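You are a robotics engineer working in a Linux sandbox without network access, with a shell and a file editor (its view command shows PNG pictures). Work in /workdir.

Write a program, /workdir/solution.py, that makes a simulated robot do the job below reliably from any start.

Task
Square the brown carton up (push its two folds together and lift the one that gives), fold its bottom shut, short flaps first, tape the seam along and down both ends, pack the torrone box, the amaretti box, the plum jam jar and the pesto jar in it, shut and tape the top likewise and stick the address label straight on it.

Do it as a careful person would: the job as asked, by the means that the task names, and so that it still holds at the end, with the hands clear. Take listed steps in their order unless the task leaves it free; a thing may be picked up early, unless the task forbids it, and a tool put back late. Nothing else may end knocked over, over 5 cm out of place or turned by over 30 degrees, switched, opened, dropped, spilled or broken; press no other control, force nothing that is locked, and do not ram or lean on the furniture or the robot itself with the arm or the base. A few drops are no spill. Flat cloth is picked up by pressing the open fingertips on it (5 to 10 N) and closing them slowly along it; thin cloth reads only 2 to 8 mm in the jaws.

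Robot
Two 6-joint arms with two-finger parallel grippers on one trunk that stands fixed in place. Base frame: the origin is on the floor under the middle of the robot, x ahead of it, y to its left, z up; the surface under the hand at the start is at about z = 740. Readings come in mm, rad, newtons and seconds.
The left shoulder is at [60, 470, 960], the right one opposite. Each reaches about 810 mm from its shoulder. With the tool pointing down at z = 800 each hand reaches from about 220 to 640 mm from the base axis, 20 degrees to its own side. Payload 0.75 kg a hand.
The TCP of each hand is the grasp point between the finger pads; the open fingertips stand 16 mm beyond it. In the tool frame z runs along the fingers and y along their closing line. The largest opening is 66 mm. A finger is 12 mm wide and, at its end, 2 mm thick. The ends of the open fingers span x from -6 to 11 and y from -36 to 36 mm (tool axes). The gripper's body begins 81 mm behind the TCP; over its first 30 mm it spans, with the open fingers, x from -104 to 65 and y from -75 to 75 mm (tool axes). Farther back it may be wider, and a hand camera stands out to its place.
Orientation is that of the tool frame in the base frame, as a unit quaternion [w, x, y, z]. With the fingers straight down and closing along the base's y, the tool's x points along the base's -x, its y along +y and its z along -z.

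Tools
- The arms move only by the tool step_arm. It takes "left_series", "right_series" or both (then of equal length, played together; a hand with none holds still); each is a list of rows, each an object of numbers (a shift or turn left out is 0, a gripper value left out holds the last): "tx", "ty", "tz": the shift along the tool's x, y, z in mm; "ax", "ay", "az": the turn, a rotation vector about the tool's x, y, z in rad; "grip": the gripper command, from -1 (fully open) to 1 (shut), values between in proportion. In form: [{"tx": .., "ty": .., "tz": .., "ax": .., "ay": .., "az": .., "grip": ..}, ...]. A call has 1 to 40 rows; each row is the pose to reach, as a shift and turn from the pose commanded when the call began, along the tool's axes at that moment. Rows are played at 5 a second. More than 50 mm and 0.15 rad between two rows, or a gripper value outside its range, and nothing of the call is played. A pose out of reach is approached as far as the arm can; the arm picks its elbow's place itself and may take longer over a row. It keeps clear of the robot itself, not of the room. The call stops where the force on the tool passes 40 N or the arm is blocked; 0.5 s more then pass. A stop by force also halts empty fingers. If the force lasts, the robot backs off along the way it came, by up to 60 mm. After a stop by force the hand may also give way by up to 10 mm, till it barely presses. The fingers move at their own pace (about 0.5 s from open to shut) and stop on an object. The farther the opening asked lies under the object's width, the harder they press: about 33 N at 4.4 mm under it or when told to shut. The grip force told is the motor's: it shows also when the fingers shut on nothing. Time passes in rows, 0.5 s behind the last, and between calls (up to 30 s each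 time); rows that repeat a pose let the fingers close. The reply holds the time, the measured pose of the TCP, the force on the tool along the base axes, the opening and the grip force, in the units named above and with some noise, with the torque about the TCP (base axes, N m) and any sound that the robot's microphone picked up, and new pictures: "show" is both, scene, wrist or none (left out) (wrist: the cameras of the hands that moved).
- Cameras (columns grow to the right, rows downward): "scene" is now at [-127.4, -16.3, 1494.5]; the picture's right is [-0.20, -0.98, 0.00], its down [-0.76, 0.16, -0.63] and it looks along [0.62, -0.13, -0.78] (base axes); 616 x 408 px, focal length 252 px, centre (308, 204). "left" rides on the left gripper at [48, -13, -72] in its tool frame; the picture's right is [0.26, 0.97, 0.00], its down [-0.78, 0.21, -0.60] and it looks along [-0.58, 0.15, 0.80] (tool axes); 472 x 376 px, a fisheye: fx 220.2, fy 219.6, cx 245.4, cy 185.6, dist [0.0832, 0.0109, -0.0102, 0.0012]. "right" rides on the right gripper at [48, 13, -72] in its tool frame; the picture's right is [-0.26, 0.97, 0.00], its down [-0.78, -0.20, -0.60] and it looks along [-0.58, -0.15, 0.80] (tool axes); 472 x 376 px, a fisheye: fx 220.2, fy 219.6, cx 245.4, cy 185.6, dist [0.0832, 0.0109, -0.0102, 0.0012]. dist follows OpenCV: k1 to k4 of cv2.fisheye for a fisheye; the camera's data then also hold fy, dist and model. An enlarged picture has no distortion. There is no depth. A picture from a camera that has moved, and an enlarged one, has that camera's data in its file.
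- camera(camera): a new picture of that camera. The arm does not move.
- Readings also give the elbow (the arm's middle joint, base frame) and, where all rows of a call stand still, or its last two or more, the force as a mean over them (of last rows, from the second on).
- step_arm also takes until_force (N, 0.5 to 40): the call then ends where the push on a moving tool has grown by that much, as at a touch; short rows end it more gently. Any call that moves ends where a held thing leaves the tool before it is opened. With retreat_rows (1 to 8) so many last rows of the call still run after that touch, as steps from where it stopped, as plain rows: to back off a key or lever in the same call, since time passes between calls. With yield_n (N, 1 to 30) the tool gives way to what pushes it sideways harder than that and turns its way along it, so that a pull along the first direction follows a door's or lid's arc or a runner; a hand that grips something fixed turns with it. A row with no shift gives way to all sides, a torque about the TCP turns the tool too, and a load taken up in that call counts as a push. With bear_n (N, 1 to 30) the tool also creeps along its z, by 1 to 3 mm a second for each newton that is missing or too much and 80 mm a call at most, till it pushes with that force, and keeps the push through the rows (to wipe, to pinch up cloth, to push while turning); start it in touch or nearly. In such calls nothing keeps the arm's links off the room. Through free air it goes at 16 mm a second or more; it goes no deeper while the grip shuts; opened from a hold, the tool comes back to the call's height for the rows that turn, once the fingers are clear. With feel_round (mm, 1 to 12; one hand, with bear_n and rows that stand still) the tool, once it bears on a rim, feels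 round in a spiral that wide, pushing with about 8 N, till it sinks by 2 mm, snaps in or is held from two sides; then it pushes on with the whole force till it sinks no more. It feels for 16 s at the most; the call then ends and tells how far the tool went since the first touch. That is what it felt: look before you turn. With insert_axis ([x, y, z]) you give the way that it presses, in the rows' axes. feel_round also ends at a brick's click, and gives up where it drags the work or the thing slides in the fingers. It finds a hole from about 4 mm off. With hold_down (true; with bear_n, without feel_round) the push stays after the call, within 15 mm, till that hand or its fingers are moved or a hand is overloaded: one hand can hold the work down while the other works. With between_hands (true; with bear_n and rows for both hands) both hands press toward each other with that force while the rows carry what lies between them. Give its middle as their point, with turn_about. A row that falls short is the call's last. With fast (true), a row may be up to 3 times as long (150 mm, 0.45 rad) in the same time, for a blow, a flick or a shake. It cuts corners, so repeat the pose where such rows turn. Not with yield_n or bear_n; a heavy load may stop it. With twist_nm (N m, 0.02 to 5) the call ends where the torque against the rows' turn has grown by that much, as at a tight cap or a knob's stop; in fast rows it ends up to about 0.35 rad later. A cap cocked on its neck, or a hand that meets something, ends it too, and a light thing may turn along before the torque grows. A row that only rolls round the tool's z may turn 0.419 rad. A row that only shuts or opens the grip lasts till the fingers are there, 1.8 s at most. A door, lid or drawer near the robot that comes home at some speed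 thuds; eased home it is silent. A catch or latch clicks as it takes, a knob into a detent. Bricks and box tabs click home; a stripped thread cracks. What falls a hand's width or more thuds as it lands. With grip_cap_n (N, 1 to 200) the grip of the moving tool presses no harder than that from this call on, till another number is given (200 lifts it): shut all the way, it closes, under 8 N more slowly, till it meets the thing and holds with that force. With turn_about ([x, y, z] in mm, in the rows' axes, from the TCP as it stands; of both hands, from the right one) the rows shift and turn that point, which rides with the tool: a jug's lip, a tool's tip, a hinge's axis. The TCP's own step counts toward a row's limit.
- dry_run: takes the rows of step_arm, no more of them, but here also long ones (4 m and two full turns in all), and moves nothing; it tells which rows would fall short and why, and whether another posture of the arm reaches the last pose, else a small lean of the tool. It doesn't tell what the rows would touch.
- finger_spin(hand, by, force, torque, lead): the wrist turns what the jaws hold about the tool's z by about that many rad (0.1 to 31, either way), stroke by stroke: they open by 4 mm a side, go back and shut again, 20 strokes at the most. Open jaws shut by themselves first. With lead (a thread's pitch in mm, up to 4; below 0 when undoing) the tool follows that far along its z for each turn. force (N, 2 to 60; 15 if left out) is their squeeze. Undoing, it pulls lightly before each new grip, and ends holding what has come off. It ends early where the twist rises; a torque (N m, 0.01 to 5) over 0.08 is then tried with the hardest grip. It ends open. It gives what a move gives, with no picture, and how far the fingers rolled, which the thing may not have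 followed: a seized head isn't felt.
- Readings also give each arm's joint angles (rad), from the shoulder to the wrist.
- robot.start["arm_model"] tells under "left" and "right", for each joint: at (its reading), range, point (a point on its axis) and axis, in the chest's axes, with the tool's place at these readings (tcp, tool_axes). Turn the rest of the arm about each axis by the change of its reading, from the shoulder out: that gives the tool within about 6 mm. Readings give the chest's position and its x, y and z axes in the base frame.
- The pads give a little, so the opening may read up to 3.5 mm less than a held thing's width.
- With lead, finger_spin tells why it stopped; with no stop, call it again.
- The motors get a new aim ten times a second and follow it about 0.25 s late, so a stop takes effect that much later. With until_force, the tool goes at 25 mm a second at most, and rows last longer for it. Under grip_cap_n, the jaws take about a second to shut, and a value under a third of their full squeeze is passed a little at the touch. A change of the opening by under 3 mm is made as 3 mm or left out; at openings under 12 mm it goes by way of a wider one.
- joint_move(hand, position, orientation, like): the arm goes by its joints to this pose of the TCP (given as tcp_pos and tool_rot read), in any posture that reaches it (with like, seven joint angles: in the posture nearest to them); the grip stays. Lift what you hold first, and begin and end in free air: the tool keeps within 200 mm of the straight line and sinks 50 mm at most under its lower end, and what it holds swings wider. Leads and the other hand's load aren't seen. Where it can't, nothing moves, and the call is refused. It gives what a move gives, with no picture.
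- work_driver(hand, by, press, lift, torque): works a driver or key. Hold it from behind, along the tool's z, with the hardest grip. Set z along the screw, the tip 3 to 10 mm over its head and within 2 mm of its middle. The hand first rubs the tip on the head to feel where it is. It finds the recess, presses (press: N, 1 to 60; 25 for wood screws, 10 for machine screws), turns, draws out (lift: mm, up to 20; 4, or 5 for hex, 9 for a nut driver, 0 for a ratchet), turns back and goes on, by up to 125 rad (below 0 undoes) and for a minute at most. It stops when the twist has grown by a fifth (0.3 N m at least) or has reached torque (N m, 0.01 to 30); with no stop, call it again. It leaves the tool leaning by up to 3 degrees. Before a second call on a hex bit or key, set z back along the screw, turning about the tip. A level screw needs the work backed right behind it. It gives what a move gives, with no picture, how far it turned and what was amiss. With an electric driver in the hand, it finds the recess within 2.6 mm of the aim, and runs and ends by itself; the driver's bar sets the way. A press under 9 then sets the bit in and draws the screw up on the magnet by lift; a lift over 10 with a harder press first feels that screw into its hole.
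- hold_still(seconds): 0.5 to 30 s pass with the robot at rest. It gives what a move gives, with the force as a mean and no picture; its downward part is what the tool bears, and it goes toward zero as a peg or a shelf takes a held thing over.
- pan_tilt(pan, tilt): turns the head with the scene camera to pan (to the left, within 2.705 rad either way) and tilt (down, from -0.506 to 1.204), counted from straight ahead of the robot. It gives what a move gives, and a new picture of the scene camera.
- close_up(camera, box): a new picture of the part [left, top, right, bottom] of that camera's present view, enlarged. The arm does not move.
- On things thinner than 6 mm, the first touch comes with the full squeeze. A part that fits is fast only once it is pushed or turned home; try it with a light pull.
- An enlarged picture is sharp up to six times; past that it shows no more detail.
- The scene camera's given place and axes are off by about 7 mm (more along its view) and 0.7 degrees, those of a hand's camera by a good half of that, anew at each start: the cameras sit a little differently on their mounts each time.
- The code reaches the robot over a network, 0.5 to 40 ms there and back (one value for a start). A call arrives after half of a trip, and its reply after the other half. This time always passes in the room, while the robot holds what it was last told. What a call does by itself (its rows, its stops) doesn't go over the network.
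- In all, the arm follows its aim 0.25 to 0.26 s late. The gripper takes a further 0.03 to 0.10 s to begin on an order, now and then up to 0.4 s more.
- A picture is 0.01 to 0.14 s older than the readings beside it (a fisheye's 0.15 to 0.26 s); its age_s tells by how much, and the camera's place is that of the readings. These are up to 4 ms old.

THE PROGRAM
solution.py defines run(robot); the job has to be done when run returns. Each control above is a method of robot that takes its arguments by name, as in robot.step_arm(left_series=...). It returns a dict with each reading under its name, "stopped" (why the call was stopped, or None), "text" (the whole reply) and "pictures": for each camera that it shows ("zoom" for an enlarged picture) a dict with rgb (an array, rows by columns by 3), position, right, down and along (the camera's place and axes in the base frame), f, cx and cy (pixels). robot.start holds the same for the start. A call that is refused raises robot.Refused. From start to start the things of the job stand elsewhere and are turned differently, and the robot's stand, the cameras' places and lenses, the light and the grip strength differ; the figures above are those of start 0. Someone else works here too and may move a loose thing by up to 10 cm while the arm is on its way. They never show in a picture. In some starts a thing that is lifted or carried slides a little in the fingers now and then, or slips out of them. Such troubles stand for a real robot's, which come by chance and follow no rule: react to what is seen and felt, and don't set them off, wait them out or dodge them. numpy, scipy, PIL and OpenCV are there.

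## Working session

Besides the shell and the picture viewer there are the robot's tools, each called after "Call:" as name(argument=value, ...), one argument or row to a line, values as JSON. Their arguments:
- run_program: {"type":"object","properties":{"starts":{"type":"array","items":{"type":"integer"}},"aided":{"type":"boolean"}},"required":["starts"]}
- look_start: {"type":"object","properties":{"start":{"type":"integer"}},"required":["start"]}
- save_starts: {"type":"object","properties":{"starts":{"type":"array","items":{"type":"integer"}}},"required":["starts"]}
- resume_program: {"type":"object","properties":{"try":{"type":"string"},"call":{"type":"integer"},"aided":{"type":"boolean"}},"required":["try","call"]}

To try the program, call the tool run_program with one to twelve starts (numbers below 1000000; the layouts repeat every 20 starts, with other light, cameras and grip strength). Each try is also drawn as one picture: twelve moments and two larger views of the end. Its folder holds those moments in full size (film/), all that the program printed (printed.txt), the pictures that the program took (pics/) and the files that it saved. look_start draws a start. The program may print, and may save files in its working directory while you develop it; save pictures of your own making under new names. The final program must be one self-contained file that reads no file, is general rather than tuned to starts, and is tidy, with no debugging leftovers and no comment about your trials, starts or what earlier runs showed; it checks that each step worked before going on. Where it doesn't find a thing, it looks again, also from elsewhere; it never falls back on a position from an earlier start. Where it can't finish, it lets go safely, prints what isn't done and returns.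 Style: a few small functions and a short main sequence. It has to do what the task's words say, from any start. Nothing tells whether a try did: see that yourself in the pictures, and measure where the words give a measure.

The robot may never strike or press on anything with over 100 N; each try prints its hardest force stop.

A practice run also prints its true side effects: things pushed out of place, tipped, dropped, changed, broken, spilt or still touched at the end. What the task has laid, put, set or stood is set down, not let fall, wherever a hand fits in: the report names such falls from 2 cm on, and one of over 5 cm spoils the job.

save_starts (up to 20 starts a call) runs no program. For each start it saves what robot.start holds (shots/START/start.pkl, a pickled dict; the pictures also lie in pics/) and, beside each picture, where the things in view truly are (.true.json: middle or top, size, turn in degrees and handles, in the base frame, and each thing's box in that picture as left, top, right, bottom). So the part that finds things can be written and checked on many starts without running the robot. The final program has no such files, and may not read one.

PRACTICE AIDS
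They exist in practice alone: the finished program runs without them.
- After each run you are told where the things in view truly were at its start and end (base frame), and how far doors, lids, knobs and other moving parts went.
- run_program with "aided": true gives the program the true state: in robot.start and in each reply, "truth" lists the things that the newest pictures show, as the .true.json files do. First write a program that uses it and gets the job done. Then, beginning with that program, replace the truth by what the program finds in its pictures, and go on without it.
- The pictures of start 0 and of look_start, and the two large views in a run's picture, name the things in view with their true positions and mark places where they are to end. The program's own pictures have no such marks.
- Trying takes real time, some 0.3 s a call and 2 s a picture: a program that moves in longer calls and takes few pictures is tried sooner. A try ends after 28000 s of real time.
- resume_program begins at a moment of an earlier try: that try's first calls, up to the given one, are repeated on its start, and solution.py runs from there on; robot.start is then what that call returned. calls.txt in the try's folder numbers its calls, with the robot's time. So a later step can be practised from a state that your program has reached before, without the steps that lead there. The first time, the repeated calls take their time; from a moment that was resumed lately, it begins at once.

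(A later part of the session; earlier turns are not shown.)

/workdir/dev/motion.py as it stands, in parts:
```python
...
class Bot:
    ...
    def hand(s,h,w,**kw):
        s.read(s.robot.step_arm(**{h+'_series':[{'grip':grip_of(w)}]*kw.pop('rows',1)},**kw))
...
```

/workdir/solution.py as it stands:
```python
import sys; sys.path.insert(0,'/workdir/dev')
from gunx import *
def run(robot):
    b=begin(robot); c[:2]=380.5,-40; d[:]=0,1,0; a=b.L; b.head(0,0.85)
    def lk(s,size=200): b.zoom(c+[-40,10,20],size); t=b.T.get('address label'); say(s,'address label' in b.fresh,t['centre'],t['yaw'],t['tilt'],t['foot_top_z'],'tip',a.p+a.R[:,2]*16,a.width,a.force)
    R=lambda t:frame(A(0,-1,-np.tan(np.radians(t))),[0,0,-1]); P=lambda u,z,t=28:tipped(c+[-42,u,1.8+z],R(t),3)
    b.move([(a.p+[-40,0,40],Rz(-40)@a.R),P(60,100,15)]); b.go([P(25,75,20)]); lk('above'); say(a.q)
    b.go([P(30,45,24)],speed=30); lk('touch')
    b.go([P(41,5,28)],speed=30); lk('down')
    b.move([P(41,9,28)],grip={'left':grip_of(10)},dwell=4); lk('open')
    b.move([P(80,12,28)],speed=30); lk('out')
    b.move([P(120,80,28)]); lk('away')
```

View /workdir/v/a.png

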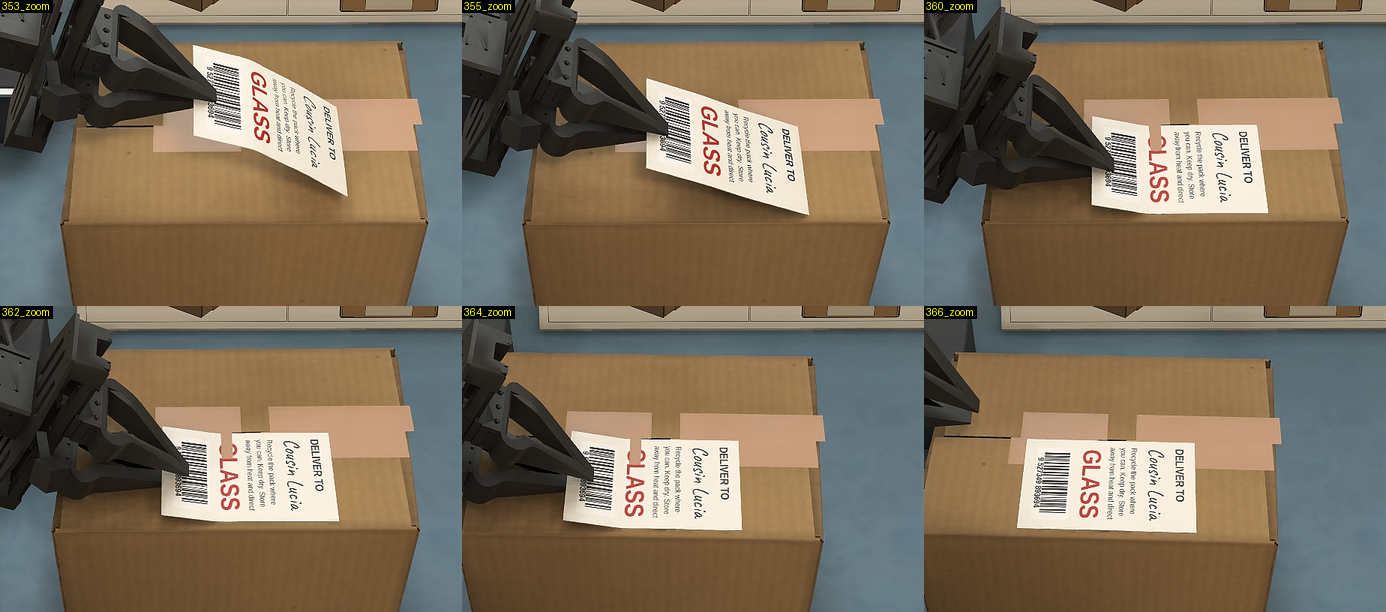

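```bash
cd /workdir
for r in 030 032 033 035 036 043; do echo "== $r"; tail -n +4 runs/${r}_start14/solution.py | cut -c1-330; cat runs/${r}_start14/say.txt | cut -c1-170 | head -14; done
```

```text
== 030
    b=Bot(Log(robot))
    look=lambda t:(b.zoom((360,-60,820),420),b.state(t))
    RD=frame([0,0,-1],[-1,0,0]); RE=frame([0,0,-1],[1,0,0])
    b.jump('left',(395,50,850),DOWN); b.jump('right',(395,-250,850),DOWN); b.head(-0.15,0.9)
    b.go([tipped((395,50,756),DOWN)],[tipped((395,-250,758),DOWN)])
    b.move([tipped((395,50,744),DOWN)],[tipped((395,-250,746),DOWN)],speed=20,press=('left','right')); look('pressed'); say(b.L.p,b.R.p)
    b.move([tipped((345,10,744),DOWN)],[tipped((345,-290,746),DOWN)],speed=40,press=('left','right')); look('dragged'); say(b.L.p,b.R.p)
    b.move([(b.L.p+[0,40,120],DOWN)],[(b.R.p+[0,-40,120],DOWN)]); look('off')
    c=A(b.T['C']['centre']); x,y=c[:2]
    RL=Rx(-15)@RD; RR=Rx(20)@DOWN
    b.jump('left',(x,y+150,880),RL); b.jump('right',(x,y-280,880),RR)
    b.hand('left',56)
    b.go([tipped((x,y+121,765),RL,8)],[tipped((x,y-283,765),RR,3,-33)])
    b.move([tipped((x,y+121,743.5),RL,8)],[tipped((x,y-283,745),RR,3,-33)],speed=20,press=('left',)); look('down')
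    for k in (-265,-250,-235):
        b.move(right=[tipped((x,y+k,745),RR,3,-33)],speed=20,press=('left','right')); look(k); say('     tips',b.L.p+b.L.R@A(8,0,16),b.R.p+b.R.R@A(3,-33,16))
    for z in (755,770,790):
        b.move(right=[tipped((x,y+k,z),RR,3,-33)],speed=20,press=('left','right')); look(z); say('     tips',b.L.p+b.L.R@A(8,0,16),b.R.p+b.R.R@A(3,-33,16))
pressed t73 C [395 -20 744] -90.0 1 kBf=0 ktf=0 kw=178 ftf=0 lBf=0 ltf=0 lw=2 rBf=-0 rw=2 FL [-3.  2. 10.] FR [-6. -5. 19.]
[399.3  47.2 770. ] [ 394.7 -249.2  767.7]
dragged t75 C [361 -53 743] -91.0 1 kBf=0 kw=178 fBf=0 ftf=0 lBf=0 ltf=0 lw=2 rBf=-0 rw=2 FL [-3.  8.  7.] FR [6. 5. 3.]
[359.   11.2 768.8] [ 351.2 -285.7  768.9]
off t77 C [361 -54 742] -92.0 0 kBf=0 ktf=0 kw=178 fBf=0 lBf=0 ltf=0 lw=2 rBf=-0 rw=2 FL [ 5. -9. -1.] FR [-1.  1. -4.]
down t86 C [361 -54 742] -92.0 0 kBf=0 ktf=0 kw=178 fBf=0 lBf=0 ltf=0 lw=2 rBf=-0 rw=2 FL [ 0. -0.  7.] FR [2. 2. 4.]
-265 t88 C [361 -53 742] -91.0 0 kBf=0 ktf=0 kw=178 fBf=0 lBf=0 ltf=0 lw=2 rBf=-0 rw=2 FL [-1.  2.  8.] FR [-4. -7.  2.]
     tips [362.1  64.1 747.6] [ 361.3 -327.5  742.8]
-250 t90 C [363 -52 742] -91.0 0 kBf=0 ktf=0 kw=178 fBf=0 lBf=0 ltf=0 lw=2 rBf=-0 rw=2 FL [-1.  4. 11.] FR [ -5. -14.   2.]
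     tips [362.3  65.4 747.2] [ 365.4 -325.5  741.5]
-235 t92 C [365 -48 742] -90.0 0 kBf=0 ktf=0 kw=178 fBf=0 lBf=0 ltf=0 lw=2 rBf=-0 rw=2 FL [-1.  7. 14.] FR [ -7. -22.   8.]
     tips [364.1  68.4 747.4] [ 368.9 -322.3  741.6]
755 t95 C [365 -48 744] -90.0 1 kBf=0 ktf=0 kw=178 fBf=0 lBf=0 ltf=0 lw=2 rBf=-0 rw=2 FL [-2.  9. 15.] FR [  2. -18.  -5.]
     tips [364.3  68.9 747.4] [ 370.  -321.6  749.6]
== 032
    b=Bot(Log(robot)); b.head(-0.15,0.9)
    look=lambda t:(b.zoom((360,-60,820),420),b.state(t),say('     tips',b.L.p+b.L.R@A(8,0,16),b.R.p+b.R.R@A(-2,0,16)))
    RD=frame([0,0,-1],[-1,0,0]); x,y=361,-54
    RL=Rx(-30)@RD; RR=Rx(35)@RD; both=('left','right')
    b.jump('left',(x,y+150,880),RL); b.jump('right',(x,y-300,880),RR)
    b.hand('left',56); b.hand('right',56)
    b.go([tipped((x,y+120,765),RL,8)],[tipped((x,y-283,765),RR,-2)])
    b.go(right=[tipped((x,y-283,749.5),RR,-2)],speed=20,tol=.7)
    b.move([tipped((x,y+120,745),RL,8)],speed=20,press=both); look('down')
    b.move([tipped((x,y+110,745),RL,8)],[tipped((x,y-265,749.5),RR,-2)],speed=20,press=both); look('push')
    for k,z in ((-260,760),(-255,775),(-245,795),(-235,815)):
        b.move(right=[tipped((x,y+k,z),RR,-2)],speed=20,press=both); look((k,z))
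down t91 C [361 -54 742] -92.0 0 ktf=0 kw=178 fBf=0 ftf=0 lBf=0 ltf=0 lw=2 rBf=-0 rw=2 FL [-3.  3.  5.] FR [-1.  1. -2.]
     tips [361.7  64.5 746.7] [ 360.5 -336.9  749.2]
push t93 C [360 -56 742] -91.0 0 kBf=0 ktf=0 kw=178 ftf=0 lBf=0 ltf=0 lw=2 rBf=-0 rw=2 FL [-6. 13.  9.] FR [ -6. -12.   3.]
     tips [368.3  61.9 746.6] [ 366.5 -333.1  748. ]
(-260, 760) t94 C [360 -56 744] -90.0 1 kBf=0 ktf=0 kw=178 ftf=0 lBf=0 ltf=0 lw=2 rBf=-0 rw=2 FL [-4. 12.  8.] FR [  3. -11.  -6.]
     tips [369.3  62.1 746.7] [ 370.9 -331.8  758.8]
(-255, 775) t95 C [360 -54 748] -91.0 3 kBf=0 ktf=0 kw=178 ftf=0 lBf=0 ltf=0 lw=2 rBf=-0 rw=2 FL [-3. 14. 10.] FR [  4. -13.  -6.]
     tips [372.3  64.1 746.6] [ 370.4 -329.4  772.7]
(-245, 795) t97 C [360 -53 742] -91.0 0 kBf=0 ktf=0 kw=162 ftf=0 lBf=0 ltf=0 lw=18 rBf=-0 rw=18 FL [-2. 15. 10.] FR [ -2. -16.  -2.]
     tips [374.6  65.7 746.7] [ 370.9 -321.6  792.6]
(-235, 815) t99 C [360 -52 742] -91.0 0 kBf=0 ktf=0 kw=154 ftf=0 lBf=0 ltf=0 lw=26 rBf=-0 rw=26 FL [-2. 16. 11.] FR [ -2. -16.   0.]
     tips [375.7  66.6 746.5] [ 372.8 -312.3  815.7]
== 033
    b=Bot(Log(robot)); b.head(-0.15,0.9)
    look=lambda t:(b.zoom((360,-60,820),420),b.state(t),say('     tips',b.L.p+b.L.R@A(8,0,16),b.R.p+b.R.R@A(-2,0,16)))
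    RD=frame([0,0,-1],[-1,0,0]); x,y=361,-54
    RL=Rx(-30)@RD; RR=Rx(35)@RD; both=('left','right')
    b.L.goal=tipped((x,y+110,745),RL,8); b.R.goal=tipped((x,y-235,815),RR,-2)
    for a in (b.L,b.R): a.qc,a.dirn=a.plan([a.goal])[0]
    def arc(t,r=156): t=np.radians(t); return tipped((x,y-115+4-r*np.cos(t),743.5+r*np.sin(t)),RR,-2)
    b.move([tipped((x,y+117,746),RL,8)],[arc(t) for t in (35,45,55,65,75)],speed=50,press=both); look(75)
    for wait in (0.5,20):
        b.move(right=[arc(t) for t in (80,90)],speed=50,press=both); b.read(robot.hold_still(seconds=wait)); look(90)
        b.move(right=[arc(t) for t in (75,60,45,30,20)],speed=60,press=both); look('back')
        b.move(right=[arc(t) for t in (30,45,60,75)],speed=60,press=both)
    b.move(right=[arc(t) for t in (80,90)],speed=50,press=both); look(90)
75 t103 C [357 -52 743] -91.0 1 ktf=0 kw=104 ftf=0 lBf=0 ltf=0 lw=76 rBf=-0 rtf=-0 rw=76 FL [ 6. -1.  0.] FR [-4. -6.  4.]
     tips [372.3  67.8 746.6] [ 369.3 -207.8  901.4]
90 t106 C [357 -53 743] -91.0 1 ktf=0 kw=88 ftf=0 lBf=0 ltf=0 lw=92 rBf=-0 rtf=-0 rw=92 FL [ 4. -0. -1.] FR [-5. -6.  4.]
     tips [372.4  67.9 746.7] [ 369.4 -166.   907. ]
back t110 C [354 -53 743] -90.0 1 kBf=0 ktf=0 kw=159 fBf=0 ftf=0 lBf=0 ltf=0 lw=21 rBf=-0 FL [3. 2. 0.] FR [ 2. -6.  6.]
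     tips [366.5  64.6 746.7] [ 369.4 -318.3  801.4]
90 t136 C [355 -54 744] -90.0 1 ktf=0 kw=87 ftf=0 lBf=0 ltf=0 lw=93 rBf=-0 rtf=-0 rw=93 FL [ 1.  3. -0.] FR [-4. -7.  5.]
     tips [367.6  66.9 746.6] [ 368.4 -166.7  906.9]
back t140 C [355 -52 743] -90.0 1 kBf=0 ktf=0 kw=158 fBf=0 ftf=0 lBf=0 ltf=0 lw=22 rBf=-0 FL [-0.  3.  1.] FR [ 2. -4.  6.]
     tips [365.1  65.2 746.5] [ 368.6 -317.3  801.6]
90 t145 C [355 -53 744] -90.0 1 ktf=0 kw=88 ftf=0 lBf=0 ltf=0 lw=92 rBf=-0 rtf=-0 rw=92 FL [-0.  4. -1.] FR [-6. -8.  5.]
     tips [366.5  66.5 746.7] [ 368.2 -167.9  906.9]
== 035
    b=Bot(Log(robot)); b.head(-0.15,0.9)
    look=lambda t:(b.zoom((360,-20,820),420),b.state(t),say('     tips',b.L.p+b.L.R@A(8,0,16),b.R.p+b.R.R@A(-2,0,16)))
    RD=frame([0,0,-1],[-1,0,0]); x,y=361,-54
    RL=Rx(-30)@RD; RR=Rx(35)@RD; both=('left','right')
    def arc(t,r=156): t=np.radians(t); return tipped((x,y-115+4-r*np.cos(t),743.5+r*np.sin(t)),RR,-2)
    b.L.goal=tipped((x,y+117,746),RL,8); b.R.goal=arc(90)
    for a in (b.L,b.R): a.qc,a.dirn=a.plan([a.goal])[0]
    b.move(right=[arc(90,152)],speed=20,press=both)
    b.move([tipped((x,y+135,760),RL,8),tipped((x,y+330,950),RL,8)]); look('no stop')
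    b.move(right=[arc(t,152) for t in (100,110,120)],speed=50,press=both); look(120)
    b.move(right=[arc(t,154) for t in (130,140)],speed=50,press=both); look(140)
    b.move(right=[arc(t,160) for t in (130,120,110)]+[arc(100,190)],speed=50); look('free')
no stop t150 C [356 -53 742] -90.0 0 kBf=0 ktf=0 kw=86 fBf=0 lBf=0 ltf=0 lw=94 rBf=-0 rtf=-0 rw=94 FL [-0.  0. -3.] FR [-3. -3. 13.]
     tips [360.1 275.5 949.2] [ 368.2 -160.6  906.5]
120 t152 C [357 -51 742] -90.0 0 kBf=0 ktf=0 kw=58 fBf=0 lBf=0 ltf=0 lw=122 rBf=-0 rtf=-0 rw=122 FL [-1. -0. -3.] FR [-4. -6.  2.]
     tips [359.8 275.8 949.7] [368.2 -87.3 877.9]
140 t154 C [360 -33 742] -91.0 0 kBf=0 ktf=0 kw=45 fBf=0 ltf=0 lw=135 rBf=-0 rtf=-0 rw=135 FL [ 0. -1. -4.] FR [-5. -9. 11.]
     tips [360.2 275.8 950.2] [371.8 -42.4 856.7]
free t158 C [359 -25 742] -90.0 0 kBf=0 ktf=0 kw=102 fBf=0 lBf=0 ltf=0 lw=78 rBf=-0 rtf=-0 rw=78 FL [ 0. -1. -2.] FR [ 1.  0. -3.]
     tips [360.9 275.7 951.1] [ 362.7 -129.2  930.6]
== 036
    b=Bot(Log(robot)); b.head(-0.1,0.85)
    look=lambda t:(b.zoom((360,-40,860),520),b.state(t),say('     tips',b.L.p+b.L.R@A(3,0,16),b.R.p+b.R.R@A(3,0,16)))
    both=('left','right'); c=A(359,-47,850)
    RL=frame([0,-1,0],[0,0,1]); RR=frame([0,1,0],[0,0,-1]); say(RL[:,0],RR[:,0])
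    def grip(c,d,a=0): return [tipped(c+[0,d,0],Ry(a)@RL,3)],[tipped(c-[0,d,0],Ry(a)@RR,3)]
    def path(*g): return [x[0][0] for x in g],[x[1][0] for x in g]
    b.move(right=[(b.R.p+[0,-150,30],b.R.R)])
    l,r=grip(c+[0,0,80],170); L,R=path(grip(c,150),grip(c+[0,0,80],108,90)); b.jump('left',*l[0],then=L); b.jump('right',*r[0],then=R); b.hand('left',66); b.hand('right',66)
    b.go(*grip(c,150)); look('ready'); say(b.L.q,b.R.q)
    b.move(*grip(c,108),speed=40,press=both); look('squeezed')
    e=A(385,-47,740+137+3)
    b.move(*path(grip(c+[0,0,80],108),grip(c+[10,0,90],108,45),grip(e+[0,0,40],108,90)),speed=80,press=both); look('turned'); say(b.L.q,b.R.q)
    b.move(*grip(e-[0,0,5],108,90),speed=30,press=both); look('down')
    b.move(*grip(e-[0,0,3],170,90),speed=60); look('free')
[ 1.  0. -0.] [ 1. -0.  0.]
ready t171 C [359 -25 742] -90.0 0 kBf=0 ktf=0 kw=103 fBf=0 lBf=0 ltf=0 lw=77 rBf=-0 rtf=-0 rw=77 FL [-4.  2.  4.] FR [-4. -1.  4.]
     tips [358.8 102.2 849.9] [ 359.  -196.4  849.6]
[ 0.5  0.8  2.1 -1.1 -1.5 -1.3] [ 0.2  0.7  2.2 -1.4 -1.5 -1.4]
squeezed t173 C [369 -48 742] -91.0 0 kBf=0 ktf=0 kw=90 fBf=0 lBf=0 ltf=0 lw=90 rBf=-0 rtf=-0 rw=90 FL [-7. 18.  8.] FR [ -5. -14.   6.]
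     tips [370.7  72.4 850.4] [ 368.7 -168.   850.5]
turned t178 C [290 -46 917] -90.0 90 kBf=0 ktf=0 kw=92 lBf=0 ltf=0 lw=88 rBf=-0 rtf=-0 rw=88 FL [-6. 12.  3.] FR [ -6. -11.   2.]
     tips [397.5  73.5 917.6] [ 396.  -169.   917.9]
[ 0.5  0.6  2.  -1.1 -1.3  0.5] [ 0.3  0.5  2.1 -1.3 -1.4  0.4]
down t180 C [290 -46 876] -90.0 90 kBf=0 ktf=0 kw=92 lBf=0 ltf=0 lw=88 rBf=-0 rtf=-0 rw=88 FL [-5. 12.  7.] FR [ -4. -12.   3.]
     tips [398.7  73.  878.8] [ 396.4 -169.4  875.1]
free t182 C [287 -46 876] -90.0 90 kBf=0 ktf=0 kw=91 lBf=0 ltf=0 lw=89 rBf=-0 rtf=-0 rw=89 FL [ 5. -2. -6.] FR [ 4.  2. -6.]
     tips [385.3 120.4 879.9] [ 387.  -216.6  879.8]
== 043
    b=Bot(Log(robot)); b.head(-0.1,0.85)
    look=lambda t:(b.zoom((360,-40,900),450),b.state(t),say('     tips',b.L.p+b.L.R@A(3,-34,16),b.R.p+b.R.R@A(3,34,16)))
    both=('left','right'); c=A(369,-48,928)
    def on(s,a,r=46,off=0):
        R=Rx(-s*np.interp(a,(0,90,135,160),(32,25,22,12)))@DOWN
        a=np.radians(a); n=A(0,s*np.cos(a),np.sin(a)); f=A(0,-s*np.sin(a),np.cos(a))
        return tipped(c+[0,s*116.7,0]+f*r+n*(2.75+off),R,3,-s*34)
    b.move([(b.L.p+[0,30,60],b.L.R)],[(b.R.p+[0,-30,60],b.R.R)])
    for h,s in zip(both,(1,-1)): b.jump(h,*on(s,0,off=60),then=[on(s,a) for a in (0,60,160)])
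    b.go([on(1,0,off=12)],[on(-1,0,off=12)]); say(b.L.q,b.R.q)
    def sweep(As,**k): b.move([on(1,a,**k) for a in As],[on(-1,a,**k) for a in As],speed=60,press=both)
    sweep((0,15,30,45,60,75,90)); look(90); sweep((105,120,135,150)); look(150); sweep((160,),off=-5); look(165); b.read(robot.hold_still(seconds=12))
    sweep((150,135,120,105,90,75,60)); sweep((45,),off=70); look('back')
[0.7 0.2 1.7 0.5 0.9 0.4] [0.4 0.1 1.9 0.6 1.  0.1]
90 t196 C [290 -46 876] -90.0 90 kBf=0 kw=91 fBf=0 lBf=84 ltf=0 lw=89 rBf=84 rtf=-0 rw=89 FL [-4.  8.  3.] FR [-2. -6.  5.]
     tips [375.8  25.6 936.6] [ 376.5 -122.6  935.6]
150 t197 C [286 -46 876] -90.0 90 kBf=0 kw=91 fBf=0 lBf=138 ltf=0 lw=89 rBf=140 rtf=-0 rw=89 FL [-3.  4.  3.] FR [-4. -3.  4.]
     tips [371.6  37.8 896.7] [ 371.  -134.6  895.3]
165 t198 C [284 -46 876] -90.0 90 kBf=0 kw=92 fBf=0 lBf=154 ltf=0 lw=88 rBf=156 rtf=-0 rw=88 FL [-4.  2.  2.] FR [-2. -0.  3.]
     tips [369.2  48.  889.6] [ 369.7 -144.3  888.3]
back t214 C [284 -46 876] -90.0 90 kBf=0 kw=92 fBf=0 lBf=94 ltf=0 lw=88 rBf=95 rtf=-0 rw=88 FL [ 6. -7.  2.] FR [ 0.  1. -4.]
     tips [ 369.    85.9 1013. ] [ 368.9 -182.1 1012. ]
```

```bash
cd /workdir && ls && ls dev runs | head -150
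```

```text
dev
last.sh
mont.py
pics
runs
shots
solution.py
start0
state
v
dev:
__pycache__
base.py
cal.pkl
calib.py
fake.py
fitarm.py
geo.py
gunx.py
lay.py
motion.py
plot.py
t1.py
t2.py
t3.py
t4.py
t5.py
t6.py
t7.py
t8.py
vision.py

runs:
002_start0
003_start0
004_start4
005_start24
005_start4
006_start14
007_start0
007_start11
007_start14
008_start14
009_start14
010_start14
011_start14
012_start14
013_start14
014_start14
015_start14
016_start14
017_start14
018_start14
019_start14
020_start14
021_start14
022_start14
023_start14
024_start14
025_start14
026_start14
027_start14
028_start14
029_start14
030_start14
031_start14
032_start14
033_start14
034_start14
035_start14
036_start14
037_start14
038_start14
039_start14
040_start14
041_start14
042_start14
043_start14
044_start14
045_start14
046_start14
047_start14
048_start14
049_start14
050_start14
051_start14
052_start14
053_start14
054_start14
055_start14
```

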